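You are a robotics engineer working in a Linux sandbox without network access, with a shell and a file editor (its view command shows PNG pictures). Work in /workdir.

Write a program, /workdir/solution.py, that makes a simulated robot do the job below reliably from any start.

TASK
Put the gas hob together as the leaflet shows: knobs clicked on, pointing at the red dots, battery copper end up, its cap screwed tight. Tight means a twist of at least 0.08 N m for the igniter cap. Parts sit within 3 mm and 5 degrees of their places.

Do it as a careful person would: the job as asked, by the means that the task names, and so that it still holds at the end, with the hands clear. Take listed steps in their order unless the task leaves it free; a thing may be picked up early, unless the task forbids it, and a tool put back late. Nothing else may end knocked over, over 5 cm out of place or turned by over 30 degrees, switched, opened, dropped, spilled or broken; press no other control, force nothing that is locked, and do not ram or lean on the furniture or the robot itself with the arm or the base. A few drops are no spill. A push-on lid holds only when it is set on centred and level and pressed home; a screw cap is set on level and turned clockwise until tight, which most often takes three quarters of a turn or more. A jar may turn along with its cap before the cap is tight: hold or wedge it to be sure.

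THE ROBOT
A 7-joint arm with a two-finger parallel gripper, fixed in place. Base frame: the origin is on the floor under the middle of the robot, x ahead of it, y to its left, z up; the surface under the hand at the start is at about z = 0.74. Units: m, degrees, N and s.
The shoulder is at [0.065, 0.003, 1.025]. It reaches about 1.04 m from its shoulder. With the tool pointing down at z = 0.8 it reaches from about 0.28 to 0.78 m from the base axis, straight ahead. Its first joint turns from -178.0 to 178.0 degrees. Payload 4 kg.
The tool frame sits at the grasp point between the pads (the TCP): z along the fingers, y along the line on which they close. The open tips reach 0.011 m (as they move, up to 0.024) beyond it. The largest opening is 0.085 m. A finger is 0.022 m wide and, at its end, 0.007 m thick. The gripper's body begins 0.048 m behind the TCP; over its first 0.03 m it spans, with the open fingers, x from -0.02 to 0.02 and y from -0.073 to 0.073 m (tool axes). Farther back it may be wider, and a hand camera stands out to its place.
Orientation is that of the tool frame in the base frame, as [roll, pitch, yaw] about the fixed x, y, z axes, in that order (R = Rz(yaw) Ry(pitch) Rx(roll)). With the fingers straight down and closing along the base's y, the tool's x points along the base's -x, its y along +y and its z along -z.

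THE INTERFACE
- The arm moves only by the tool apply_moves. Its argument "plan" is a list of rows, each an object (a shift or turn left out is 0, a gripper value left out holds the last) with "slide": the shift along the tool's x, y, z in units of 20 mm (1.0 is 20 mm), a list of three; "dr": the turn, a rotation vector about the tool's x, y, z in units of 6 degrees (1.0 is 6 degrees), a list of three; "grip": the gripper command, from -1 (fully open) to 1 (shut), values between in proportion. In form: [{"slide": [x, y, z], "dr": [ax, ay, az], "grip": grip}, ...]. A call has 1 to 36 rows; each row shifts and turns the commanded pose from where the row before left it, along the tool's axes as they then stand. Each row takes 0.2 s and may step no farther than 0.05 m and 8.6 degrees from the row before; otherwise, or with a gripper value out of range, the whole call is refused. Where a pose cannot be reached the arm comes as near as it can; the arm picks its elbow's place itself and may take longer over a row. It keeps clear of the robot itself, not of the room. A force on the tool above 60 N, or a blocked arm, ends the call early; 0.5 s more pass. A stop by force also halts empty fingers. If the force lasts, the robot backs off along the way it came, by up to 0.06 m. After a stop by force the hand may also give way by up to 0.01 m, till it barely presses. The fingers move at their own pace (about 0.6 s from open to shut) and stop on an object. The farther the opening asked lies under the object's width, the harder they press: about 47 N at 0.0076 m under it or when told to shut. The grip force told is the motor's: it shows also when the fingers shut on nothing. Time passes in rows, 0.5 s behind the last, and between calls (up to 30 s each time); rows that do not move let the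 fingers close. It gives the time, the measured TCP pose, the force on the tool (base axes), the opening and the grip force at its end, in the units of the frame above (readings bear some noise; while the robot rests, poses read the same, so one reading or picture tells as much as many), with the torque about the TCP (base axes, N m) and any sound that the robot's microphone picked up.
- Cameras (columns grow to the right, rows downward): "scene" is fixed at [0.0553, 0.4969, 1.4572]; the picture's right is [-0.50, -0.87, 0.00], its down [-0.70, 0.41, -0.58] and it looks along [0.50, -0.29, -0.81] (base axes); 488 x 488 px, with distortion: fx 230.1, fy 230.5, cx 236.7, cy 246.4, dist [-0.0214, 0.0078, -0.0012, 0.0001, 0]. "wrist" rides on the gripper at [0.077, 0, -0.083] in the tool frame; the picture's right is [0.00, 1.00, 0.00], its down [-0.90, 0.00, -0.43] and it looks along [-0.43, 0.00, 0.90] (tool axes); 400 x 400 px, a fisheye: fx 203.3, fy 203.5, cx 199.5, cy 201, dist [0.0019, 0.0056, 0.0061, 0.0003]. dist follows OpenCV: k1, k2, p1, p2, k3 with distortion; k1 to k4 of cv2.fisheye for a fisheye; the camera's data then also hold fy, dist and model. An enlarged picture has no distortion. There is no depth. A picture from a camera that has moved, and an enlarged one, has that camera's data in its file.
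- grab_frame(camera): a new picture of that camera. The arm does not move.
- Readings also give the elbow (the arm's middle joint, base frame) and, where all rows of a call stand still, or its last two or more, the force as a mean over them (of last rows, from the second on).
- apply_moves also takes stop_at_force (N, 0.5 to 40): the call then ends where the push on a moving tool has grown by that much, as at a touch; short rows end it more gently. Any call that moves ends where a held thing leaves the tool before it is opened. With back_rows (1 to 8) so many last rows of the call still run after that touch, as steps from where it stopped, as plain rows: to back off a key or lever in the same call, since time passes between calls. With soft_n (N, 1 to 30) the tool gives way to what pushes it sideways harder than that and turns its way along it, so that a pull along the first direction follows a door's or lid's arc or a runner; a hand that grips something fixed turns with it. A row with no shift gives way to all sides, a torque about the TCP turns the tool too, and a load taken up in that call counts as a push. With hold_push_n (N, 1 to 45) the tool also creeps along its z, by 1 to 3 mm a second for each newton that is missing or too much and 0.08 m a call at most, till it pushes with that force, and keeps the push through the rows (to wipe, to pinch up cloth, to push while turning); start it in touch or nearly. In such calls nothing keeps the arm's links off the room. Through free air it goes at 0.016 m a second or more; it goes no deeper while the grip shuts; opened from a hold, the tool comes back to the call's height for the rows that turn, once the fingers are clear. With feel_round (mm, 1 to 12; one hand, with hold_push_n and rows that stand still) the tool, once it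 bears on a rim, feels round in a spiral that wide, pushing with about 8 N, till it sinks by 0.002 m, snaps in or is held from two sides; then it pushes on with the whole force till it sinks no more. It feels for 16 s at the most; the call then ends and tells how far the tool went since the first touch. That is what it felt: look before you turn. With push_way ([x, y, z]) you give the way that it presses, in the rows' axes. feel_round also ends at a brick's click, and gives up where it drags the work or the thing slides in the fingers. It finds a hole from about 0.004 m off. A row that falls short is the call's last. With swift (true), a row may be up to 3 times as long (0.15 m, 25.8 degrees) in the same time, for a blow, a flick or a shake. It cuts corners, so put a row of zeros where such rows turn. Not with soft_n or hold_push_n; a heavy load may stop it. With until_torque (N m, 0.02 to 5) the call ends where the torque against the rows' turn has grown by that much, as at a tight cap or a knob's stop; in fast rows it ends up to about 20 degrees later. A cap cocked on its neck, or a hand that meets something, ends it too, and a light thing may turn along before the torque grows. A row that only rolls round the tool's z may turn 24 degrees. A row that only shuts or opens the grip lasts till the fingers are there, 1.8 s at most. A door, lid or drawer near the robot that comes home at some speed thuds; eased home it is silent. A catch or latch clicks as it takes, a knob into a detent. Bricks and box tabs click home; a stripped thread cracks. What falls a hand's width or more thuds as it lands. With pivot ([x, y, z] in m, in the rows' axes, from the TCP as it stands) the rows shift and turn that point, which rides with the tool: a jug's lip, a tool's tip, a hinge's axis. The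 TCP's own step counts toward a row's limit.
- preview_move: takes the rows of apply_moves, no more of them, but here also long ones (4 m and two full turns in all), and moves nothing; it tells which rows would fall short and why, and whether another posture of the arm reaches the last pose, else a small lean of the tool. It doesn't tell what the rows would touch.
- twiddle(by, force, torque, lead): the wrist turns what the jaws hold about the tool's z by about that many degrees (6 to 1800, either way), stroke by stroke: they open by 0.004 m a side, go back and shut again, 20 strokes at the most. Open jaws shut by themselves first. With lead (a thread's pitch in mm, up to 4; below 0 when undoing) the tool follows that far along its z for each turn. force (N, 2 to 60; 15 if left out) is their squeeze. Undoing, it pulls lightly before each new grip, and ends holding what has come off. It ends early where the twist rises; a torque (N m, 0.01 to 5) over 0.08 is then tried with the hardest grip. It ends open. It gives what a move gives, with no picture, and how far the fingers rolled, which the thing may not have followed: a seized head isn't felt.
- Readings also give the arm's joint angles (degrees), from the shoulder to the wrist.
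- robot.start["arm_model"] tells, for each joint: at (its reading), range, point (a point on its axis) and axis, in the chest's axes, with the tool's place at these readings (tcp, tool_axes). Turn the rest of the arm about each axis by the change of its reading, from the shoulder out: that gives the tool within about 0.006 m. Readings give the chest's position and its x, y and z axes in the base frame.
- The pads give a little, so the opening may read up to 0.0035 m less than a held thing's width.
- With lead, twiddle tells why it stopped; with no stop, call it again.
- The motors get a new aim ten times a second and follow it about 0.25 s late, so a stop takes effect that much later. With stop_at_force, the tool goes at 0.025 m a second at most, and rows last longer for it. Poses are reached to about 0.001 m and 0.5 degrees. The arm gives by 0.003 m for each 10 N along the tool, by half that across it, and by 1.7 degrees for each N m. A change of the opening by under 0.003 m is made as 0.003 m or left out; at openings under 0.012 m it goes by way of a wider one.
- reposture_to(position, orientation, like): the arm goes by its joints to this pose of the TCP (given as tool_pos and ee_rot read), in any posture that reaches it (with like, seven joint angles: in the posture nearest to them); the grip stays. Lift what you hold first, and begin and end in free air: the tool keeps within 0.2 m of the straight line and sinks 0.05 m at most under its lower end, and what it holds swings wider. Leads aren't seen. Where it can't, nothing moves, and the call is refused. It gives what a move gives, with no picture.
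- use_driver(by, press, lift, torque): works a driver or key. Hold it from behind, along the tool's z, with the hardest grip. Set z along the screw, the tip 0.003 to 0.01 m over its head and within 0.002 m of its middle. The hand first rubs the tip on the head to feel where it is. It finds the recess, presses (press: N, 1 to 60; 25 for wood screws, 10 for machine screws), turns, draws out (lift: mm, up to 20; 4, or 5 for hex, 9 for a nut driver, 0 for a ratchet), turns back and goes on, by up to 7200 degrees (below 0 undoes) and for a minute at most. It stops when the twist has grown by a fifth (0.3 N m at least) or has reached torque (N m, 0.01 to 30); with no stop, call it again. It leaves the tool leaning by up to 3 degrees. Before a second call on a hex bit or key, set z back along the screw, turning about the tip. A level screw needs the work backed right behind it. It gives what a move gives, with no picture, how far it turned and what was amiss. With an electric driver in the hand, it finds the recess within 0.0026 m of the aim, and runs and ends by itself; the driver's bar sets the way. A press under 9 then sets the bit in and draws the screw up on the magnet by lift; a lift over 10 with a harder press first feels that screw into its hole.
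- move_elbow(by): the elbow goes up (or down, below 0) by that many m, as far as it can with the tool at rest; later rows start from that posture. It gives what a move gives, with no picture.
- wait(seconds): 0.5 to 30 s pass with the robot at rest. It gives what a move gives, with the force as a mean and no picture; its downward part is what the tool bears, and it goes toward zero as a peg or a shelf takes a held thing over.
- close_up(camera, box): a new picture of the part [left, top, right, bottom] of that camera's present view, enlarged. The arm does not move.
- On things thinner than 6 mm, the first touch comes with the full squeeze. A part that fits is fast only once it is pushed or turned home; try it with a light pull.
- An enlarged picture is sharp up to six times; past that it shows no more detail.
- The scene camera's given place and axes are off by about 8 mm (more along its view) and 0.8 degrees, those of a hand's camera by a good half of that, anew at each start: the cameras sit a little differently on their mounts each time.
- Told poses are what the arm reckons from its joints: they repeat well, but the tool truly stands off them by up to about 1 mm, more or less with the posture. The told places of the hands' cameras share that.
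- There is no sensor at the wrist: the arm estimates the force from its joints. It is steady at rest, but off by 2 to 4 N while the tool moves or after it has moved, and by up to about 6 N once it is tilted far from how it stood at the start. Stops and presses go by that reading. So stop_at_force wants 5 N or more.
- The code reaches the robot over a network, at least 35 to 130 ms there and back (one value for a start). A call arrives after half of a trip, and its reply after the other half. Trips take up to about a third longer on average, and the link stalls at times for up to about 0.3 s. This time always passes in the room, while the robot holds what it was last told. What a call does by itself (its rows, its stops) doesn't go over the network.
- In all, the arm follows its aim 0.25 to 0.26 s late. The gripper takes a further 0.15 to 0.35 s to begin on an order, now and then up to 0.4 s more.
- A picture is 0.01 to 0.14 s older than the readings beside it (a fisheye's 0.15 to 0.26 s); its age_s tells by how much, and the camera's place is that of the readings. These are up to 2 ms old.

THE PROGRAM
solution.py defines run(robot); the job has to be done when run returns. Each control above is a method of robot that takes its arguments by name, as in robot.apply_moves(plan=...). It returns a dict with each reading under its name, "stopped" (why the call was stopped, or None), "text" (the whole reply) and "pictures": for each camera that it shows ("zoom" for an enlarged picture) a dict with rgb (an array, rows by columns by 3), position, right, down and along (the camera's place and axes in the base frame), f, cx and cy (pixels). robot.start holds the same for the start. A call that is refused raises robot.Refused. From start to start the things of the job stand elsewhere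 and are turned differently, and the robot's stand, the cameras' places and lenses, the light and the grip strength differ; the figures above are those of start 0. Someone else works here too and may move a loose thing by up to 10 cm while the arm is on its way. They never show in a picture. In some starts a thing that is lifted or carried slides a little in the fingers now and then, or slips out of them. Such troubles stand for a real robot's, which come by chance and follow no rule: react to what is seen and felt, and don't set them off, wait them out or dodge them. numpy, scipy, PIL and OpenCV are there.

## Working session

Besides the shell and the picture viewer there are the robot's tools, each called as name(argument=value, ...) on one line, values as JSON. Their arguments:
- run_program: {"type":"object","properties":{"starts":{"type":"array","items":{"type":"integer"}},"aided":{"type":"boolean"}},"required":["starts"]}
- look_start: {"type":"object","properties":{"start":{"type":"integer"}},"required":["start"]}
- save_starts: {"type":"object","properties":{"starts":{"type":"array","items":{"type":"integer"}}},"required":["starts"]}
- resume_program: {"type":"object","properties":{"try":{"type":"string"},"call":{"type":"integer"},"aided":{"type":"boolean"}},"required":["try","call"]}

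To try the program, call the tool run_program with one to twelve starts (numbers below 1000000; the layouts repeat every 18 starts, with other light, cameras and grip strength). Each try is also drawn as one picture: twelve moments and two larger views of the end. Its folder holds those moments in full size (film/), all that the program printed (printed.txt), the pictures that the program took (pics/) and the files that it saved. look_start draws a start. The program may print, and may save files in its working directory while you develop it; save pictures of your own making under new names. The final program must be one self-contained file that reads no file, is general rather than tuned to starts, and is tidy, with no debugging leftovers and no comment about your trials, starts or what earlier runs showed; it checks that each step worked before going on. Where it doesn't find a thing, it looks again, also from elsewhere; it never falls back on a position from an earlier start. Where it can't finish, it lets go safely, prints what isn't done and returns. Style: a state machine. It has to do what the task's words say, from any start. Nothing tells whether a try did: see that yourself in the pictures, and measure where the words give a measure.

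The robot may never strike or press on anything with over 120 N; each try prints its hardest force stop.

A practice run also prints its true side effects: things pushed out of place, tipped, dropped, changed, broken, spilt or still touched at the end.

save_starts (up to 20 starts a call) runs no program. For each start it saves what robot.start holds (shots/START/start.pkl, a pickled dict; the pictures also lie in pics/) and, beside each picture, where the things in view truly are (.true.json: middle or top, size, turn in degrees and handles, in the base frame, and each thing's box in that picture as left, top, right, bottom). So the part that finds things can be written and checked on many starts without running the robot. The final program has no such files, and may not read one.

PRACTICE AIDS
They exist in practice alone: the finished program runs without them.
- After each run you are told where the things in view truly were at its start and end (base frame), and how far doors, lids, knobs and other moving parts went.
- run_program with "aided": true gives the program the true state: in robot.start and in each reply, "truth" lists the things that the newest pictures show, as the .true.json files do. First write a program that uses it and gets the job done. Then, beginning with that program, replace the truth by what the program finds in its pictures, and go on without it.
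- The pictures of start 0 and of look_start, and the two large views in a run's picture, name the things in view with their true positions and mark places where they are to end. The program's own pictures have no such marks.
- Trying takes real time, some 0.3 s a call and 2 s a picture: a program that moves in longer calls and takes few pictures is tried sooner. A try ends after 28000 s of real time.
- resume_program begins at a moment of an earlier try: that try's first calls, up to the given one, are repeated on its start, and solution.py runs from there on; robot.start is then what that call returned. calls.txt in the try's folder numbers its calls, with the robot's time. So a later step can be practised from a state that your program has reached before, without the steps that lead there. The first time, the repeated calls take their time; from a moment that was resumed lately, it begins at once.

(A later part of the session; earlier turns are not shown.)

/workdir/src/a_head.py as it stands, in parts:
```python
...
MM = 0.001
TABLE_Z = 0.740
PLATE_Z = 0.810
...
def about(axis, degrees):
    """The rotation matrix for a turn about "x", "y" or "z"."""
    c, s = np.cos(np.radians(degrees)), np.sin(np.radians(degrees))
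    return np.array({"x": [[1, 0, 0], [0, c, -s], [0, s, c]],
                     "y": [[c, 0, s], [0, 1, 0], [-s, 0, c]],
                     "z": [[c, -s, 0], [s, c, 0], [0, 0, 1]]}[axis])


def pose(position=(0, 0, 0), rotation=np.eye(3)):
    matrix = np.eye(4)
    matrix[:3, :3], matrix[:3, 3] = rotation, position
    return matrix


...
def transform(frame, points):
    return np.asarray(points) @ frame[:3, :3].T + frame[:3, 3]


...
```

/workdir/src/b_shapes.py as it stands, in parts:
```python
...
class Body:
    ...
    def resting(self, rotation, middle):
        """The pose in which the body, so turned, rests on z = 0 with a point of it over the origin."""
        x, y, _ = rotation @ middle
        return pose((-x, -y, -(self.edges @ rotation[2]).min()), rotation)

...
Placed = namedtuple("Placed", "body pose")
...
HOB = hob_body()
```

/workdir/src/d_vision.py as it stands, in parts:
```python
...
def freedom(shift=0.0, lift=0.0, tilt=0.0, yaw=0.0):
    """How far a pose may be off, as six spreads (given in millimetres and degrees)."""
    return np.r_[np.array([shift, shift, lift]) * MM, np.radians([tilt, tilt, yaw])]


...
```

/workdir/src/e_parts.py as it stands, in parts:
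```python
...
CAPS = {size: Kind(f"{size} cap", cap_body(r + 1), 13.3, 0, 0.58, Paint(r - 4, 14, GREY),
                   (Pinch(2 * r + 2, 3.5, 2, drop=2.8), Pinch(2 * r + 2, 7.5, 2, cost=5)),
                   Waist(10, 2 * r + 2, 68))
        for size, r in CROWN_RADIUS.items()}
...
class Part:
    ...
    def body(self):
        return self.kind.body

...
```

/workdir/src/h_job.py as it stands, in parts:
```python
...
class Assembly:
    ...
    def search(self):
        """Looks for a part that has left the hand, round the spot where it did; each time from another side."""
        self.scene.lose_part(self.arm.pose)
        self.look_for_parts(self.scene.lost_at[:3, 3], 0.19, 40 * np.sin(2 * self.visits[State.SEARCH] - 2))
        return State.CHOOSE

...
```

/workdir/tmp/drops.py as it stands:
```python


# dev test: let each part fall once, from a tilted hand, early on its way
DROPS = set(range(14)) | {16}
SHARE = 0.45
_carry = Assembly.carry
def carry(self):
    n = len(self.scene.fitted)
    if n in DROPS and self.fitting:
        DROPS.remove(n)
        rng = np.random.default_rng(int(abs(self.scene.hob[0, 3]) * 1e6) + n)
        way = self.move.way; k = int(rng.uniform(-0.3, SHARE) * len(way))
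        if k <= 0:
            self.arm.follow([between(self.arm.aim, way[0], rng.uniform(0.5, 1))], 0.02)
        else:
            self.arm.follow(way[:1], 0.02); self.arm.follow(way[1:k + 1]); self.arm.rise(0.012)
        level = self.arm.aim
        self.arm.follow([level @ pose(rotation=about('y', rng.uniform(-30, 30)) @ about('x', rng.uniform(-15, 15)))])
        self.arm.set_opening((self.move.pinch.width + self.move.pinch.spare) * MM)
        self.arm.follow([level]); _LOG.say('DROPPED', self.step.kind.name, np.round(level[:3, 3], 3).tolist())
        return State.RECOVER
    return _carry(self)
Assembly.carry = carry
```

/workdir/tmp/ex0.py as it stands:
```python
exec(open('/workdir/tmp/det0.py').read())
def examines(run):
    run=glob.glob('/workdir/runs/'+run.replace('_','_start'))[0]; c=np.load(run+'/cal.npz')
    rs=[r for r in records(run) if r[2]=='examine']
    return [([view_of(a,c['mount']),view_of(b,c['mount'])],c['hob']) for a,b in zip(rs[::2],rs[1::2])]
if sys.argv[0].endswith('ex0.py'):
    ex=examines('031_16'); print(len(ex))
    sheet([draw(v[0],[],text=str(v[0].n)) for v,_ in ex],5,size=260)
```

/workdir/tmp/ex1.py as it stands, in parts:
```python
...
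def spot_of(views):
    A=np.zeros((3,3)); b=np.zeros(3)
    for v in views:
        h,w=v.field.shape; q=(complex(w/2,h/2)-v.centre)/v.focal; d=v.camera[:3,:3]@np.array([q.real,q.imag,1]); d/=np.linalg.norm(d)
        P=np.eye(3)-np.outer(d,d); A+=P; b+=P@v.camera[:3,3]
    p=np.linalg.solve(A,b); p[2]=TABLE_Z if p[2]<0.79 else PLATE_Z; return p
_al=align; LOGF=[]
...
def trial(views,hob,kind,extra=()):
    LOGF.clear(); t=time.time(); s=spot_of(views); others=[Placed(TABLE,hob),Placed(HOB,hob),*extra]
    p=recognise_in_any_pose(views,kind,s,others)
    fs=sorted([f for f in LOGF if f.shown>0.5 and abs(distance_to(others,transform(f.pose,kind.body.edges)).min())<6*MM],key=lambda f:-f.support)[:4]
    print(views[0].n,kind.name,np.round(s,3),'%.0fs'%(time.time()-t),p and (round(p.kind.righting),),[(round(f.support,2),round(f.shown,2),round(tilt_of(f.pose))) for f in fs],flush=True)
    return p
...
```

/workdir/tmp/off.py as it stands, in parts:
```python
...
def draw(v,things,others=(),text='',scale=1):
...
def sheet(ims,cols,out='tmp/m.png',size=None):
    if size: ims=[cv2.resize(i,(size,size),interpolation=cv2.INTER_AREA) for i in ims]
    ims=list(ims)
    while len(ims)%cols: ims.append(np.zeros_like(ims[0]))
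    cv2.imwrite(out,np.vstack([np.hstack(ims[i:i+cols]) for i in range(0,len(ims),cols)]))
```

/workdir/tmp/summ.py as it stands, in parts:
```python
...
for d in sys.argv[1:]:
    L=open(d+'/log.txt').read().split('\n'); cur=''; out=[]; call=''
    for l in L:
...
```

run_program(starts=[1,4,7])

```text
start 1: the program ran to its end; ended at 3138 s after 1009 calls; force stops 0; side effects: none; picture: runs/032_start1/film.png
truly, at the start (base frame, m): large burner crown middle [0.284, 0.404, 0.749], turned -46.0 degrees; large burner cap middle [0.418, -0.344, 0.747], turned -88.0 degrees; medium burner crown middle [0.259, 0.519, 0.749], turned -146.0 degrees; medium burner cap middle [0.459, -0.25, 0.747], turned -93.0 degrees; small burner crown middle [0.456, 0.466, 0.749], turned -155.0 degrees; small burner cap middle [0.326, -0.25, 0.747], turned -137.0 degrees; medium burner crown middle [0.43, 0.363, 0.749], turned -50.0 degrees; medium burner cap middle [0.32, -0.34, 0.747], turned 31.0 degrees; pan grate middle [0.698, 0.447, 0.761], turned -99.0 degrees; pan grate middle [0.705, -0.334, 0.761], turned -85.0 degrees; coffee pot trivet middle [0.32, -0.468, 0.746], turned 68.0 degrees; igniter battery middle [0.429, -0.448, 0.765], turned -2.0 degrees; hob knob middle [0.279, 0.599, 0.751], turned -20.0 degrees; hob knob middle [0.474, 0.605, 0.751], turned -103.0 degrees; hob knob middle [0.374, 0.694, 0.751], turned 6.0 degrees; hob knob middle [0.399, 0.585, 0.751], turned 32.0 degrees
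truly, at the end (base frame, m): large burner crown middle [0.427, 0.195, 0.821], turned -79.0 degrees; large burner cap middle [0.427, 0.195, 0.832], turned -17.0 degrees; medium burner crown middle [0.573, -0.004, 0.821], turned -164.0 degrees; medium burner cap middle [0.572, 0.195, 0.832], turned 13.0 degrees; small burner crown middle [0.427, -0.005, 0.821], turned -79.0 degrees; small burner cap middle [0.427, -0.005, 0.832], turned -42.0 degrees; medium burner crown middle [0.572, 0.195, 0.821], turned 116.0 degrees; medium burner cap middle [0.573, -0.005, 0.832], turned -54.0 degrees; pan grate middle [0.698, 0.447, 0.761], turned -99.0 degrees; pan grate middle [0.705, -0.334, 0.761], turned -85.0 degrees; coffee pot trivet middle [0.32, -0.468, 0.746], turned 68.0 degrees; hob knob middle [0.355, 0.469, 0.752], turned -90.0 degrees; hob knob middle [0.5, -0.155, 0.824], turned -90.0 degrees; hob knob middle [0.374, 0.694, 0.751], turned 6.0 degrees; hob knob middle [0.561, -0.155, 0.824], turned -90.0 degrees; igniter cap middle [0.622, -0.155, 0.828], turned -56.0 degrees
Not done: knob, knob, grate, grate, trivet

start 4: the program ran to its end; ended at 1024 s after 382 calls; force stops 0; side effects: none; picture: runs/032_start4/film.png
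truly, at the start (base frame, m): large burner crown middle [0.223, 0.271, 0.749], turned 92.0 degrees; large burner cap middle [0.366, -0.446, 0.747], turned -94.0 degrees; medium burner crown middle [0.224, 0.386, 0.749], turned 15.0 degrees; medium burner cap middle [0.295, -0.335, 0.747], turned -25.0 degrees; small burner crown middle [0.589, 0.533, 0.749], turned -157.0 degrees; small burner cap middle [0.231, -0.222, 0.747], turned 147.0 degrees; medium burner crown middle [0.372, 0.338, 0.749], turned -106.0 degrees; medium burner cap middle [0.263, -0.436, 0.747], turned 132.0 degrees; pan grate middle [0.572, 0.372, 0.761], turned -88.0 degrees; pan grate middle [0.588, -0.394, 0.761], turned -95.0 degrees; coffee pot trivet middle [0.27, -0.608, 0.746], turned 62.0 degrees; igniter battery middle [0.418, -0.546, 0.765], turned 170.0 degrees; hob knob middle [0.294, 0.515, 0.751], turned 70.0 degrees; hob knob middle [0.342, 0.417, 0.751], turned -128.0 degrees; hob knob middle [0.351, 0.508, 0.751], turned -2.0 degrees; hob knob middle [0.382, 0.635, 0.751], turned -104.0 degrees
truly, at the end (base frame, m): large burner crown middle [0.376, 0.145, 0.821], turned -131.0 degrees; large burner cap middle [0.366, -0.446, 0.747], turned -94.0 degrees; medium burner crown middle [0.524, -0.054, 0.821], turned -68.0 degrees; medium burner cap middle [0.295, -0.335, 0.747], turned -25.0 degrees; small burner crown middle [0.263, 0.36, 0.749], turned 18.0 degrees; small burner cap middle [0.231, -0.222, 0.747], turned 147.0 degrees; medium burner crown middle [0.523, 0.145, 0.821], turned -117.0 degrees; medium burner cap middle [0.263, -0.436, 0.747], turned 132.0 degrees; pan grate middle [0.381, 0.41, 0.796], turned -136.0 degrees; pan grate middle [0.588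, -0.394, 0.761], turned -95.0 degrees; coffee pot trivet middle [0.27, -0.608, 0.746], turned 62.0 degrees; igniter battery middle [0.418, -0.546, 0.765], turned 170.0 degrees; hob knob middle [0.294, 0.515, 0.751], turned 70.0 degrees; hob knob middle [0.282, 0.429, 0.751], turned -124.0 degrees; hob knob middle [0.351, 0.508, 0.751], turned -2.0 degrees; hob knob middle [0.382, 0.635, 0.751], turned -104.0 degrees
Not done: small crown, large cap, medium cap, medium cap, small cap, battery, igniter cap, knob, knob, knob, knob, grate, grate, trivet

start 7: the program ran to its end; ended at 3085 s after 922 calls; force stops 0; side effects: hob knob2 on the floor; picture: runs/032_start7/film.png
truly, at the start (base frame, m): large burner crown middle [0.438, 0.412, 0.749], turned -52.0 degrees; large burner cap middle [0.414, -0.517, 0.747], turned -86.0 degrees; medium burner crown middle [0.339, 0.468, 0.749], turned -11.0 degrees; medium burner cap middle [0.407, -0.43, 0.747], turned -97.0 degrees; small burner crown middle [0.225, 0.075, 0.749], turned 76.0 degrees; small burner cap middle [0.242, -0.367, 0.747], turned -91.0 degrees; medium burner crown middle [0.327, 0.241, 0.749], turned 163.0 degrees; medium burner cap middle [0.278, -0.457, 0.747], turned -162.0 degrees; pan grate middle [0.65, 0.366, 0.761], turned 166.0 degrees; pan grate middle [0.641, -0.487, 0.761], turned -83.0 degrees; coffee pot trivet middle [0.335, -0.69, 0.746], turned 87.0 degrees; hob knob middle [0.27, 0.352, 0.751], turned -102.0 degrees; hob knob middle [0.407, 0.21, 0.751], turned -70.0 degrees; hob knob middle [0.393, 0.539, 0.751], turned 58.0 degrees; hob knob middle [0.414, 0.302, 0.751], turned 154.0 degrees; igniter cap middle [0.506, -0.681, 0.757], turned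 91.0 degrees
truly, at the end (base frame, m): large burner cap middle [0.378, 0.045, 0.832], turned -16.0 degrees; medium burner crown middle [0.523, -0.155, 0.821], turned -119.0 degrees; medium burner cap middle [0.524, 0.045, 0.832], turned -98.0 degrees; small burner crown middle [0.377, -0.155, 0.821], turned -69.0 degrees; small burner cap middle [0.377, -0.155, 0.832], turned -96.0 degrees; medium burner cap middle [0.523, -0.155, 0.832], turned -78.0 degrees; pan grate middle [0.65, 0.366, 0.761], turned 166.0 degrees; pan grate middle [0.641, -0.487, 0.761], turned -83.0 degrees; coffee pot trivet middle [0.335, -0.69, 0.746], turned 87.0 degrees; hob knob middle [0.45, -0.305, 0.824], turned -90.0 degrees; hob knob middle [0.511, -0.305, 0.824], turned -89.0 degrees; hob knob middle [0.682, 0.158, 0.752], turned 113.0 degrees; igniter cap middle [0.572, -0.305, 0.828], turned 65.0 degrees; table gas hob middle [0.461, -0.097, 0.783], turned -90.0 degrees
Not done: knob, knob, grate, grate, trivet
```

```bash
cd /workdir
cat > tmp/story.py <<'EOF'
# usage: story.py run [from_call [to_call]]
import sys,re
a=int(sys.argv[2]) if len(sys.argv)>2 else 0; b=int(sys.argv[3]) if len(sys.argv)>3 else 1e9; call=0
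for l in open(sys.argv[1]+'/log.txt'):
    l=l.rstrip()
    if not l.startswith('   #'):
        call=int(l.split()[0])
        m=re.search(r'left the tool|REFUSED|out of reach|above 60|blocked',l)
        if m and a<=call<=b: print(call,'!!',m[0])
        continue
    if not a<=call<=b: continue
    l=l[5:]
    if re.match(r'DROPPED|examine|plan|survey|check -> [^C]|check -> CHECK|(approach|grip|aim|seat) -> RECOVER|recover -> CHECK|seat -> AIM|click -> AIM',l):
        l=re.sub(r' pinch| cost.*|-> APPROACH|====|, 1.0\)|fitting','',l)
        if l.startswith('survey'): l='survey SUS'+l.split('SUS')[-1]
        print(call,l[:130])
EOF
python tmp/story.py runs/032_start4
```

```text
34 survey SUS', [])
37 plan  0.5s  large crown at [0.223, 0.27, 0.74]  True w60 yaw0 lean 0
45 DROPPED large crown [0.223, 0.27, 0.843]
54 examine -> PLAN 6.7s ('large crown', 112, 180, 0.299, 0.315, 0.74
54 plan  3.8s  large crown/111 at [0.299, 0.315, 0.74]  False w60 yaw180 lean 0
72 examine -> PLAN 6.5s ('large crown', 112, 180, 0.27, 0.6, 0.74
72 plan  0.3s  large crown/111 at [0.27, 0.6, 0.74]  False w60 yaw0 lean 58
86 plan  0.6s  large crown at [0.294, 0.567, 0.74]  True w60 yaw0 lean 0
99 plan  0.7s  medium crown at [0.373, 0.338, 0.74]  True w52 yaw0 lean 0
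107 DROPPED medium crown [0.373, 0.338, 0.838]
115 examine -> PLAN 9.1s ('medium crown', 112, 180, 0.409, 0.4, 0.74
115 plan  4.9s  medium crown/111 at [0.409, 0.4, 0.74]  False w52 yaw180 lean 0
120 !! left the tool
128 examine -> PLAN 8.6s ('medium crown', 112, 180, 0.337, 0.403, 0.74
128 plan  4.7s  medium crown/111 at [0.337, 0.403, 0.74]  False w52 yaw180 lean 0
144 examine -> PLAN 9.1s ('medium crown', 112, 180, 0.36, 0.39, 0.74
144 plan  0.7s  medium crown/111 at [0.36, 0.39, 0.74]  False w52 yaw0 lean 62
162 examine -> PLAN 8.5s ('medium crown', 0, 0, 0.338, 0.354, 0.74
162 plan  0.7s  medium crown at [0.338, 0.354, 0.74]  True w52 yaw0 lean 0
175 plan  0.6s  medium crown at [0.224, 0.385, 0.74]  True w52 yaw0 lean 0
185 DROPPED medium crown [0.315, 0.333, 0.883]
193 examine -> PLAN 8.9s ('medium crown', 112, 180, 0.326, 0.425, 0.74
193 plan  4.8s  medium crown/111 at [0.326, 0.425, 0.74]  False w52 yaw180 lean 0
209 examine -> PLAN 8.6s ('medium crown', 112, 180, 0.359, 0.39, 0.74
209 plan  0.7s  medium crown/111 at [0.359, 0.39, 0.74]  False w52 yaw0 lean 66
227 examine -> PLAN 8.3s ('medium crown', 0, 0, 0.324, 0.355, 0.74
227 plan  0.6s  medium crown at [0.324, 0.355, 0.74]  True w52 yaw0 lean 0
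240 plan  0.3s  small crown at [0.59, 0.533, 0.74]  True w42 yaw0 lean 10
250 DROPPED small crown [0.51, 0.359, 0.886]
260 examine -> PLAN 7.0s ('small crown', 112, 180, 0.561, 0.31, 0.74
260 plan  9.0s  small crown/112 at [0.561, 0.31, 0.74]  False w42 yaw180 lean 0
270 !! left the tool
270 aim -> RECOVER 0.3s
278 examine -> CHOOSE 7.2s None
282 examine -> CHOOSE 7.0s None
288 examine -> CHOOSE 7.3s None
292 examine -> PLAN 7.6s ('small crown', 0, 0, 0.263, 0.36, 0.74
292 plan  0.7s  small crown at [0.263, 0.36, 0.74]  True w42 yaw0 lean 0
295 grip -> RECOVER 0.0s
303 examine -> PLAN 7.7s ('small crown', 0, 0, 0.263, 0.36, 0.74
303 plan  0.6s  small crown at [0.263, 0.36, 0.74]  True w42 yaw0 lean 0
306 grip -> RECOVER 0.0s
314 examine -> PLAN 7.0s ('small crown', 0, 0, 0.263, 0.36, 0.74
314 plan  0.6s  small crown at [0.263, 0.36, 0.74]  True w42 yaw0 lean 0
317 grip -> RECOVER 0.0s
323 plan  0.6s  small crown at [0.263, 0.36, 0.74]  True w42 yaw0 lean 0
326 grip -> RECOVER 0.0s
334 examine -> PLAN 7.1s ('small crown', 0, 0, 0.263, 0.361, 0.74
334 plan  0.6s  small crown at [0.263, 0.361, 0.74]  True w42 yaw0 lean 0
337 grip -> RECOVER 0.0s
345 examine -> PLAN 7.2s ('small crown', 0, 0, 0.263, 0.361, 0.74
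345 plan  0.6s  small crown at [0.263, 0.361, 0.74]  True w42 yaw0 lean 0
348 grip -> RECOVER 0.0s
354 plan  0.6s  small crown at [0.263, 0.36, 0.74]  True w42 yaw0 lean 0
357 grip -> RECOVER 0.0s
365 examine -> PLAN 6.9s ('small crown', 0, 0, 0.263, 0.361, 0.74
365 plan  0.6s  small crown at [0.263, 0.361, 0.74]  True w42 yaw0 lean 0
368 grip -> RECOVER 0.0s
376 examine -> PLAN 7.3s ('small crown', 0, 0, 0.263, 0.36, 0.74
376 plan  0.6s  small crown at [0.263, 0.36, 0.74]  True w42 yaw0 lean 0
379 grip -> RECOVER 0.0s
```

```bash
cd /workdir; python tmp/story.py runs/032_start1 | cut -c1-100 | awk 'NR<=150'
```

```text
33 survey SUS', [])
36 plan  0.6s  large crown at [0.284, 0.404, 0.74]  True w60 yaw0 lean 0
46 DROPPED large crown [0.319, 0.344, 0.879]
55 examine -> PLAN 6.1s ('large crown', 112, 180, 0.367, 0.415, 0.74
55 plan  0.3s  large crown/112 at [0.367, 0.415, 0.74]  False w60 yaw0 lean 62
73 examine -> PLAN 6.4s ('large crown', 0, 0, 0.274, 0.376, 0.74
73 plan  0.6s  large crown at [0.274, 0.376, 0.74]  True w60 yaw0 lean 0
87 plan  0.6s  medium crown at [0.43, 0.363, 0.74]  True w52 yaw0 lean 0
95 DROPPED medium crown [0.43, 0.363, 0.842]
104 examine -> PLAN 8.6s ('medium crown', 112, 180, 0.437, 0.418, 0.74
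104 plan  4.1s  medium crown/111 at [0.437, 0.418, 0.74]  False w52 yaw180 lean 0
122 examine -> PLAN 7.6s ('medium crown', 112, 180, 0.35, 0.471, 0.74
122 plan  0.5s  medium crown/111 at [0.35, 0.471, 0.74]  False w52 yaw0 lean 58
140 examine -> PLAN 7.7s ('medium crown', 0, 0, 0.328, 0.404, 0.74
140 plan  0.6s  medium crown at [0.328, 0.404, 0.74]  True w52 yaw0 lean 0
153 plan  0.6s  medium crown at [0.259, 0.519, 0.74]  True w52 yaw0 lean 0
163 DROPPED medium crown [0.313, 0.479, 0.883]
173 examine -> PLAN 8.1s ('medium crown', 112, 180, 0.362, 0.585, 0.74
173 plan  0.6s  medium crown/111 at [0.362, 0.585, 0.74]  False w52 yaw0 lean 62
191 examine -> PLAN 8.8s ('medium crown', 0, 0, 0.318, 0.366, 0.74
191 plan  0.7s  medium crown at [0.318, 0.366, 0.74]  True w52 yaw0 lean 0
204 plan  0.7s  small crown at [0.459, 0.472, 0.74]  True w42 yaw0 lean 0
212 DROPPED small crown [0.458, 0.471, 0.831]
222 examine -> PLAN 7.0s ('small crown', 112, 180, 0.434, 0.541, 0.74
222 plan  1.3s  small crown/111 at [0.434, 0.541, 0.74]  False w42 yaw0 lean 58
239 examine -> PLAN 6.4s ('small crown', 0, 0, 0.33, 0.493, 0.74
239 plan  0.5s  small crown at [0.33, 0.493, 0.74]  True w42 yaw0 lean 0
253 plan  0.5s  large cap at [0.418, -0.344, 0.74]  True w62 yaw0 lean 0
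261 DROPPED large cap [0.418, -0.344, 0.823]
270 examine -> PLAN 9.0s ('large cap', 0, 0, 0.447, -0.356, 0.74
270 plan  0.5s  large cap at [0.447, -0.356, 0.74]  True w62 yaw0 lean 0
284 plan  0.5s  medium cap at [0.459, -0.25, 0.74]  True w54 yaw0 lean 0
292 DROPPED medium cap [0.459, -0.25, 0.857]
301 examine -> PLAN 9.8s ('medium cap', 0, 6, 0.503, -0.238, 0.742
301 plan  0.7s  medium cap at [0.503, -0.238, 0.742]  True w54 yaw0 lean 0
315 plan  0.6s  medium cap at [0.32, -0.34, 0.74]  True w54 yaw0 lean 0
325 DROPPED medium cap [0.432, -0.219, 0.889]
331 plan  0.6s  medium cap at [0.387, -0.352, 0.74]  True w54 yaw0 lean 0
344 plan  0.5s  small cap at [0.327, -0.25, 0.74]  True w44 yaw0 lean 0
354 DROPPED small cap [0.345, -0.229, 0.891]
362 examine -> PLAN 8.9s ('small cap', 105, 173, 0.434, -0.223, 0.74
362 plan -> CHOOSE 0.3s
366 examine -> CHOOSE 7.8s None
393 survey SUS', [[0.427, -0.229, 0.74]])
399 examine -> PLAN 7.8s ('small cap', 105, 173, 0.435, -0.223, 0.74
399 plan -> CHOOSE 0.3s
425 survey SUS', [[0.684, 0.146, 0.74]])
429 examine -> PLAN 9.2s ('small cap', 105, 173, 0.435, -0.223, 0.74
429 plan  2.8s  small cap/105 at [0.435, -0.223, 0.74]  False w44 yaw0 lean 2
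447 examine -> PLAN 8.4s ('small cap', 112, 180, 0.441, -0.371, 0.74
447 plan  2.0s  small cap/111 at [0.441, -0.371, 0.74]  False w44 yaw0 lean 58
471 examine -> PLAN 7.9s ('small cap', 0, 0, 0.371, -0.342, 0.74
471 plan  0.6s  small cap at [0.371, -0.342, 0.74]  True w44 yaw0 lean 0
485 plan  0.7s  battery at [0.43, -0.449, 0.74]  True w14 yaw0 lean 0
491 !! out of reach
493 DROPPED battery [0.429, -0.449, 0.876]
503 examine -> PLAN 8.0s ('battery', 92, 92, 0.451, -0.471, 0.74
503 plan  25.6s  battery/92 at [0.451, -0.471, 0.74]  False w14 yaw180 lean 0
521 examine -> PLAN 8.2s ('battery', 89, 89, 0.44, -0.402, 0.74
521 plan  21.3s  battery/88 at [0.44, -0.402, 0.74]  False w14 yaw180 lean 0
539 examine -> PLAN 7.8s ('battery', 90, 90, 0.442, -0.4, 0.74
539 plan  1.2s  battery/90 at [0.442, -0.4, 0.74]  False w14 yaw0 lean 38
554 plan  0.7s  battery at [0.44, -0.339, 0.74]  True w14 yaw0 lean 0
567 plan  0.4s  igniter cap at [0.575, -0.5, 0.74]  False w30 yaw0 lean 10
581 plan  0.2s  igniter cap at [0.443, -0.401, 0.74]  True w30 yaw0 lean 0
589 DROPPED igniter cap [0.442, -0.401, 0.837]
598 examine -> PLAN 6.3s ('igniter cap', 92, 92, 0.462, -0.442, 0.74
598 plan  28.1s  igniter cap/91 at [0.462, -0.442, 0.74]  False w30 yaw180 lean 0
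616 examine -> PLAN 5.9s ('igniter cap', 86, 86, 0.448, -0.402, 0.74
616 plan  10.1s  igniter cap/86 at [0.448, -0.402, 0.74]  False w30 yaw0 lean 50
632 plan  0.2s  igniter cap at [0.414, -0.371, 0.74]  True w30 yaw0 lean 0
649 plan  0.1s  knob at [0.405, 0.588, 0.74]  True w12 yaw0 lean 0
657 !! out of reach
659 DROPPED knob [0.432, 0.53, 0.904]
668 examine -> PLAN 38.0s ('knob', 79, 124, 0.396, 0.522, 0.74
668 plan  9.6s  knob/79 at [0.396, 0.522, 0.74]  False w34 yaw0 lean 50
682 plan  0.1s  knob at [0.363, 0.476, 0.74]  True w12 yaw0 lean 0
699 plan  0.1s  knob at [0.475, 0.605, 0.74]  True w12 yaw180 lean 10
709 DROPPED knob [0.478, 0.567, 0.905]
719 examine -> PLAN 32.7s ('knob', 80, 125, 0.499, 0.575, 0.74
719 plan  7.1s  knob/79 at [0.499, 0.575, 0.74]  False w34 yaw0 lean 50
737 examine -> PLAN 38.5s ('knob', 0, 0, 0.443, 0.471, 0.74
737 plan  0.1s  knob at [0.443, 0.471, 0.74]  True w12 yaw0 lean 0
752 plan  0.1s  knob at [0.28, 0.599, 0.74]  True w12 yaw0 lean 0
762 DROPPED knob [0.361, 0.424, 0.904]
771 examine -> PLAN 39.3s ('knob', 79, 124, 0.303, 0.377, 0.74
771 plan  15.1s  knob/79 at [0.303, 0.377, 0.74]  False w34 yaw180 lean 0
788 examine -> PLAN 40.9s ('knob', 79, 124, 0.349, 0.47, 0.74
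788 plan  20.6s  knob/78 at [0.349, 0.47, 0.74]  False w34 yaw180 lean 0
806 examine -> PLAN 46.0s ('knob', 79, 124, 0.351, 0.469, 0.74
806 plan  22.8s  knob/79 at [0.351, 0.469, 0.74]  False w34 yaw180 lean 0
824 examine -> PLAN 45.0s ('knob', 79, 124, 0.35, 0.47, 0.74
824 plan  22.1s  knob/79 at [0.35, 0.47, 0.74]  False w34 yaw180 lean 0
842 examine -> PLAN 45.0s ('knob', 79, 124, 0.351, 0.47, 0.74
842 plan  21.8s  knob/79 at [0.351, 0.47, 0.74]  False w34 yaw180 lean 0
860 examine -> PLAN 40.2s ('knob', 79, 124, 0.35, 0.469, 0.74
860 plan  18.2s  knob/79 at [0.35, 0.469, 0.74]  False w34 yaw180 lean 0
878 examine -> PLAN 34.9s ('knob', 79, 124, 0.35, 0.47, 0.74
878 plan  17.6s  knob/79 at [0.35, 0.47, 0.74]  False w34 yaw180 lean 0
896 examine -> PLAN 36.2s ('knob', 79, 124, 0.351, 0.47, 0.74
896 plan  17.3s  knob/79 at [0.351, 0.47, 0.74]  False w34 yaw180 lean 0
914 examine -> PLAN 42.1s ('knob', 79, 124, 0.349, 0.469, 0.74
914 plan  22.9s  knob/79 at [0.349, 0.469, 0.74]  False w34 yaw180 lean 0
932 examine -> PLAN 46.4s ('knob', 79, 124, 0.35, 0.47, 0.74
932 plan  22.2s  knob/78 at [0.35, 0.47, 0.74]  False w34 yaw180 lean 0
950 examine -> PLAN 46.4s ('knob', 79, 124, 0.349, 0.469, 0.74
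950 plan  22.7s  knob/79 at [0.349, 0.469, 0.74]  False w34 yaw180 lean 0
968 examine -> PLAN 45.0s ('knob', 79, 124, 0.35, 0.47, 0.74
968 plan  21.4s  knob/78 at [0.35, 0.47, 0.74]  False w34 yaw180 lean 0
986 examine -> PLAN 43.9s ('knob', 79, 124, 0.35, 0.469, 0.743
986 plan  22.1s  knob/78 at [0.35, 0.469, 0.743]  False w34 yaw180 lean 0
1004 examine -> PLAN 44.6s ('knob', 79, 124, 0.348, 0.469, 0.74
1004 plan  21.0s  knob/79 at [0.348, 0.469, 0.74]  False w34 yaw180 lean 0
```

```bash
cd /workdir; python tmp/story.py runs/032_start7 | cut -c1-100 | grep -v "examine -> PLAN" | awk 'NR<=110'
```

```text
33 survey SUS', [])
36 plan  0.6s  large crown at [0.439, 0.413, 0.74]  True w60 yaw0 lean 0
46 DROPPED large crown [0.391, 0.29, 0.879]
52 plan  0.6s  large crown at [0.389, 0.316, 0.74]  True w60 yaw0 lean 0
65 plan  0.4s  medium crown at [0.327, 0.241, 0.74]  True w52 yaw0 lean 0
73 DROPPED medium crown [0.327, 0.242, 0.819]
79 plan  0.9s  medium crown at [0.357, 0.22, 0.74]  True w52 yaw0 lean 0
93 plan  0.6s  medium crown at [0.339, 0.468, 0.74]  True w52 yaw0 lean 0
103 DROPPED medium crown [0.504, 0.218, 0.883]
109 plan  0.6s  medium crown at [0.491, 0.212, 0.74]  True w52 yaw0 lean 0
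122 plan  0.3s  small crown at [0.225, 0.075, 0.74]  True w42 yaw0 lean -20
130 DROPPED small crown [0.228, 0.076, 0.857]
139 plan  2.0s  small crown/111 at [0.239, -0.029, 0.74]  False w42 yaw0 lean -18
158 plan  1.4s  small crown/111 at [0.421, 0.41, 0.74]  False w42 yaw0 lean 58
173 plan  0.7s  small crown at [0.363, 0.424, 0.74]  True w42 yaw0 lean 0
178 !! left the tool
184 plan  0.6s  small crown at [0.363, 0.425, 0.74]  True w42 yaw0 lean 0
198 plan  0.6s  large cap at [0.413, -0.517, 0.74]  True w62 yaw0 lean 0
206 DROPPED large cap [0.413, -0.517, 0.861]
215 plan  0.6s  large cap at [0.41, -0.537, 0.74]  True w62 yaw0 lean 0
229 plan  0.6s  medium cap at [0.407, -0.429, 0.74]  True w54 yaw0 lean 0
239 DROPPED medium cap [0.464, -0.27, 0.889]
247 plan  0.6s  medium cap at [0.455, -0.248, 0.812]  True w54 yaw0 lean 0
249 approach -> RECOVER 0.1s
257 plan  0.6s  medium cap at [0.455, -0.248, 0.812]  True w54 yaw0 lean 0
259 approach -> RECOVER 0.1s
267 plan  0.6s  medium cap at [0.455, -0.249, 0.812]  True w54 yaw0 lean 0
269 approach -> RECOVER 0.1s
277 plan  0.5s  medium cap at [0.455, -0.248, 0.812]  True w54 yaw0 lean 0
279 approach -> RECOVER 0.1s
287 plan  0.5s  medium cap at [0.455, -0.248, 0.812]  True w54 yaw0 lean 0
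289 approach -> RECOVER 0.1s
298 plan  0.5s  medium cap at [0.455, -0.249, 0.812]  True w54 yaw0 lean 0
300 approach -> RECOVER 0.1s
308 plan  0.6s  medium cap at [0.456, -0.248, 0.812]  True w54 yaw0 lean 0
310 approach -> RECOVER 0.1s
318 plan  0.6s  medium cap at [0.457, -0.248, 0.812]  True w54 yaw0 lean 0
334 plan  0.6s  medium cap at [0.278, -0.457, 0.74]  True w54 yaw0 lean 0
344 DROPPED medium cap [0.306, -0.436, 0.889]
353 plan  0.6s  medium cap at [0.312, -0.503, 0.742]  True w54 yaw0 lean 0
355 approach -> RECOVER 0.1s
365 plan  0.6s  medium cap at [0.311, -0.503, 0.742]  True w54 yaw0 lean 0
381 plan  0.6s  small cap at [0.242, -0.367, 0.74]  True w44 yaw0 lean 0
386 !! left the tool
391 DROPPED small cap [0.286, -0.287, 0.891]
397 plan  0.5s  small cap at [0.231, -0.357, 0.74]  True w44 yaw0 lean 0
410 plan  0.7s  battery at [0.321, -0.544, 0.74]  True w14 yaw0 lean 0
420 DROPPED battery [0.35, -0.526, 0.916]
426 plan  0.6s  battery at [0.341, -0.538, 0.74]  True w14 yaw0 lean 0
432 !! left the tool
442 plan  19.9s  battery/89 at [0.417, -0.433, 0.744]  False w14 yaw0 lean -2
460 plan  1.4s  battery/89 at [0.357, -0.46, 0.74]  False w14 yaw0 lean 38
475 plan  0.7s  battery at [0.328, -0.458, 0.74]  True w14 yaw0 lean 0
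488 plan  0.4s  igniter cap at [0.505, -0.681, 0.74]  False w30 yaw0 lean 20
502 plan  0.2s  igniter cap at [0.36, -0.458, 0.74]  True w30 yaw0 lean 0
510 DROPPED igniter cap [0.36, -0.458, 0.832]
519 plan  33.4s  igniter cap/88 at [0.45, -0.4, 0.743]  False w30 yaw180 lean 0
537 plan  4.4s  igniter cap/92 at [0.36, -0.465, 0.745]  False w30 yaw0 lean 50
554 plan  0.2s  igniter cap at [0.332, -0.429, 0.74]  True w30 yaw0 lean 0
571 plan  0.1s  knob at [0.407, 0.209, 0.74]  True w12 yaw0 lean 0
579 DROPPED knob [0.407, 0.209, 0.888]
588 plan  21.1s  knob/78 at [0.458, 0.244, 0.74]  False w34 yaw180 lean 0
605 plan  14.1s  knob/78 at [0.424, 0.409, 0.743]  False w34 yaw0 lean 50
620 plan  0.1s  knob at [0.394, 0.38, 0.74]  True w12 yaw0 lean 0
636 plan  0.1s  knob at [0.472, 0.341, 0.74]  True w12 yaw0 lean 0
646 DROPPED knob [0.556, 0.055, 0.904]
655 examine -> CHOOSE 38.5s None
661 examine -> CHOOSE 37.4s None
664 plan  0.1s  knob at [0.27, 0.352, 0.74]  True w12 yaw180 lean 0
680 plan  0.1s  knob at [0.393, 0.538, 0.74]  True w12 yaw0 lean 0
688 DROPPED knob [0.393, 0.538, 0.848]
697 examine -> CHOOSE 35.8s None
725 survey SUS', [[0.681, 0.162, 0.74], [0.782, 0.164, 0.74], [0.386, -0.187, 0.81], [0.334, -0.691,
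730 plan -> CHOOSE 0.2s
734 examine -> CHOOSE 42.2s None
740 examine -> CHOOSE 42.7s None
746 examine -> CHOOSE 37.1s None
751 examine -> CHOOSE 48.7s None
757 examine -> CHOOSE 42.6s None
785 survey SUS', [[0.791, 0.163, 0.74], [0.682, 0.164, 0.74], [0.637, 0.015, 0.74], [0.547, 0.018, 0
790 plan -> CHOOSE 0.2s
796 examine -> CHOOSE 45.8s None
802 examine -> CHOOSE 34.5s None
808 examine -> CHOOSE 35.3s None
835 survey SUS', [[0.682, 0.162, 0.74], [0.769, 0.165, 0.74], [0.546, -0.178, 0.81], [0.554, 0.061, 
840 plan -> CHOOSE 0.1s
846 examine -> CHOOSE 39.7s None
852 plan -> CHOOSE 0.2s
858 examine -> CHOOSE 48.5s None
885 survey SUS', [[0.68, 0.163, 0.74], [0.783, 0.164, 0.74], [0.341, -0.69, 0.74], [0.545, -0.18, 0.
890 plan -> CHOOSE 0.2s
896 examine -> CHOOSE 46.6s None
902 examine -> CHOOSE 45.8s None
908 examine -> CHOOSE 40.3s None
914 examine -> CHOOSE 46.4s None
920 examine -> CHOOSE 39.4s None
```

```bash
cd /workdir
cat > tmp/ex2.py <<'EOF'
exec(open('/workdir/tmp/ex1.py').read())
def get(run,call):
    return [e for e in examines(run) if e[0][1].n>=call-1][0]
if sys.argv[0].endswith('ex2.py'):
    ims=[]
    for run,call,kind in (('032_1',301,CAPS['medium']),('032_1',362,CAPS['small']),('032_7',247,CAPS['medium']),('032_7',353,CAPS['medium'])):
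        v,hob=get(run,call); p=trial(v,hob,kind)
        z=spot_of(v)[2]; mid=transform(p.pose if not p.kind.righting else p.pose@p.body.frame,(0,0,0.007))
        for flip in (0,180):
            g=pose((*mid[:2],z))@kind.body.resting(about('y',flip),(0,0,0.007))
            f=_al(v,Placed(kind.body,g),freedom(3),[Placed(HOB,hob)],4*MM); print('   level',flip,round(f.support,2))
            if flip==(180 if p.kind.righting else 0): lv=Placed(kind.body,f.pose)
        ims+=[draw(v[0],[p]),draw(v[1],[p]),draw(v[1],[lv])]
    sheet(ims,3,size=400)
EOF
python tmp/ex2.py
```

```text
298 medium cap [ 0.507 -0.239  0.74 ] 8s (0,) [(np.float64(0.94), 1.0, 3), (np.float64(0.93), 1.0, 5), (np.float64(0.92), 1.0, 2), (np.float64(0.92), 1.0, 3)]
   level 0 0.93
   level 180 0.46
360 small cap [ 0.439 -0.225  0.74 ] 6s (105,) [(np.float64(0.9), 1.0, 173), (np.float64(0.85), 1.0, 172), (np.float64(0.84), 0.99, 174), (np.float64(0.83), 1.0, 172)]
   level 0 0.5
   level 180 0.7
245 medium cap [ 0.46 -0.25  0.74] 6s None [(np.float64(0.58), 0.75, 164)]Traceback (most recent call last):
  File "/workdir/tmp/ex2.py", line 8, in <module>
    z=spot_of(v)[2]; mid=transform(p.pose if not p.kind.righting else p.pose@p.body.frame,(0,0,0.007))
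                                                 ^^^^^^
AttributeError: 'NoneType' object has no attribute 'kind'
```

View /workdir/tmp/m.png

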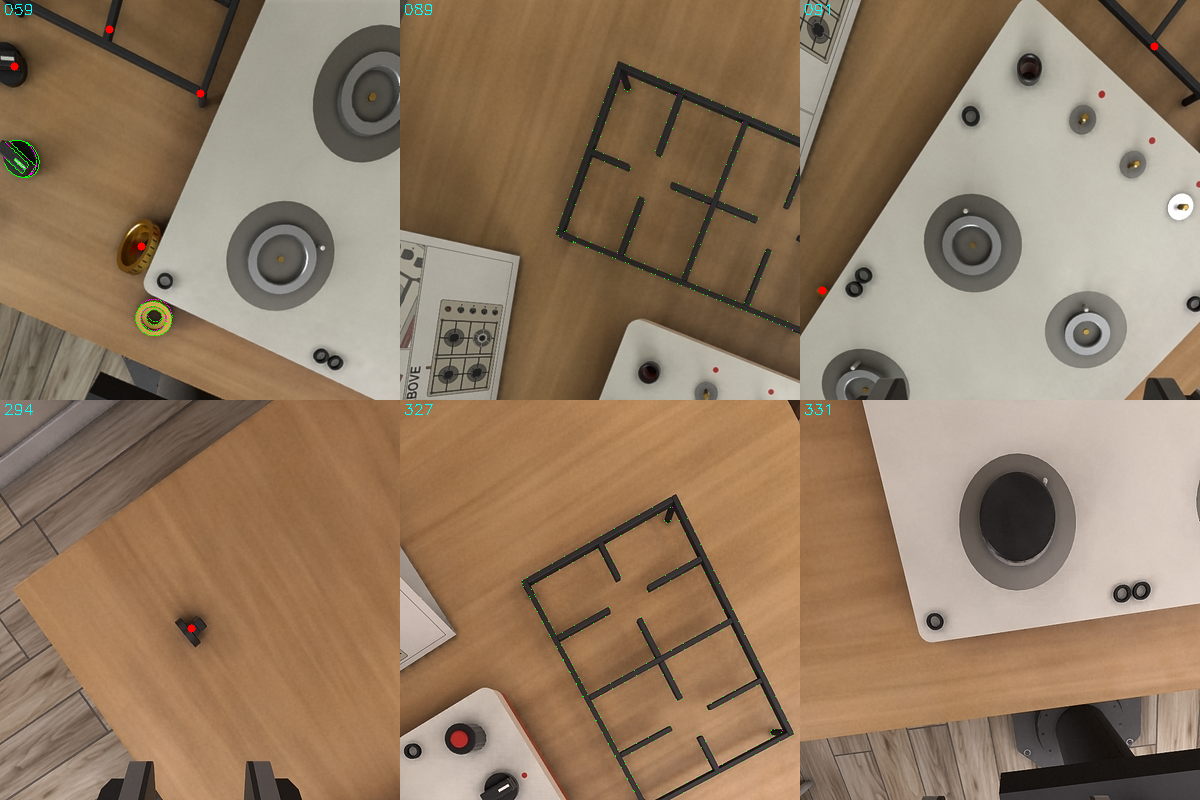

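```bash
cd /workdir; python - <<'EOF'
s=open('tmp/ex1.py').read().replace("p[2]=TABLE_Z if p[2]<0.79 else PLATE_Z; return p","p[2]=TABLE_Z if views[0].hand.pose[2,3]<1.0 else PLATE_Z; return p")
open('tmp/ex1.py','w').write(s)
EOF
python tmp/ex2.py
```

```text
298 medium cap [ 0.507 -0.239  0.74 ] 8s (0,) [(np.float64(0.94), 1.0, 3), (np.float64(0.93), 1.0, 5), (np.float64(0.92), 1.0, 2), (np.float64(0.92), 1.0, 3)]
   level 0 0.93
   level 180 0.46
360 small cap [ 0.439 -0.225  0.74 ] 6s (105,) [(np.float64(0.9), 1.0, 173), (np.float64(0.85), 1.0, 172), (np.float64(0.84), 0.99, 174), (np.float64(0.83), 1.0, 172)]
   level 0 0.5
   level 180 0.7
245 medium cap [ 0.46 -0.25  0.81] 8s (0,) [(np.float64(0.73), 1.0, 8), (np.float64(0.72), 1.0, 8), (np.float64(0.71), 1.0, 8), (np.float64(0.7), 1.0, 13)]
   level 0 0.68
   level 180 0.44
350 medium cap [ 0.313 -0.506  0.74 ] 6s (0,) [(np.float64(0.65), 1.0, 3), (np.float64(0.64), 1.0, 5), (np.float64(0.64), 1.0, 5), (np.float64(0.64), 1.0, 5)]
   level 0 0.62
   level 180 0.37
```

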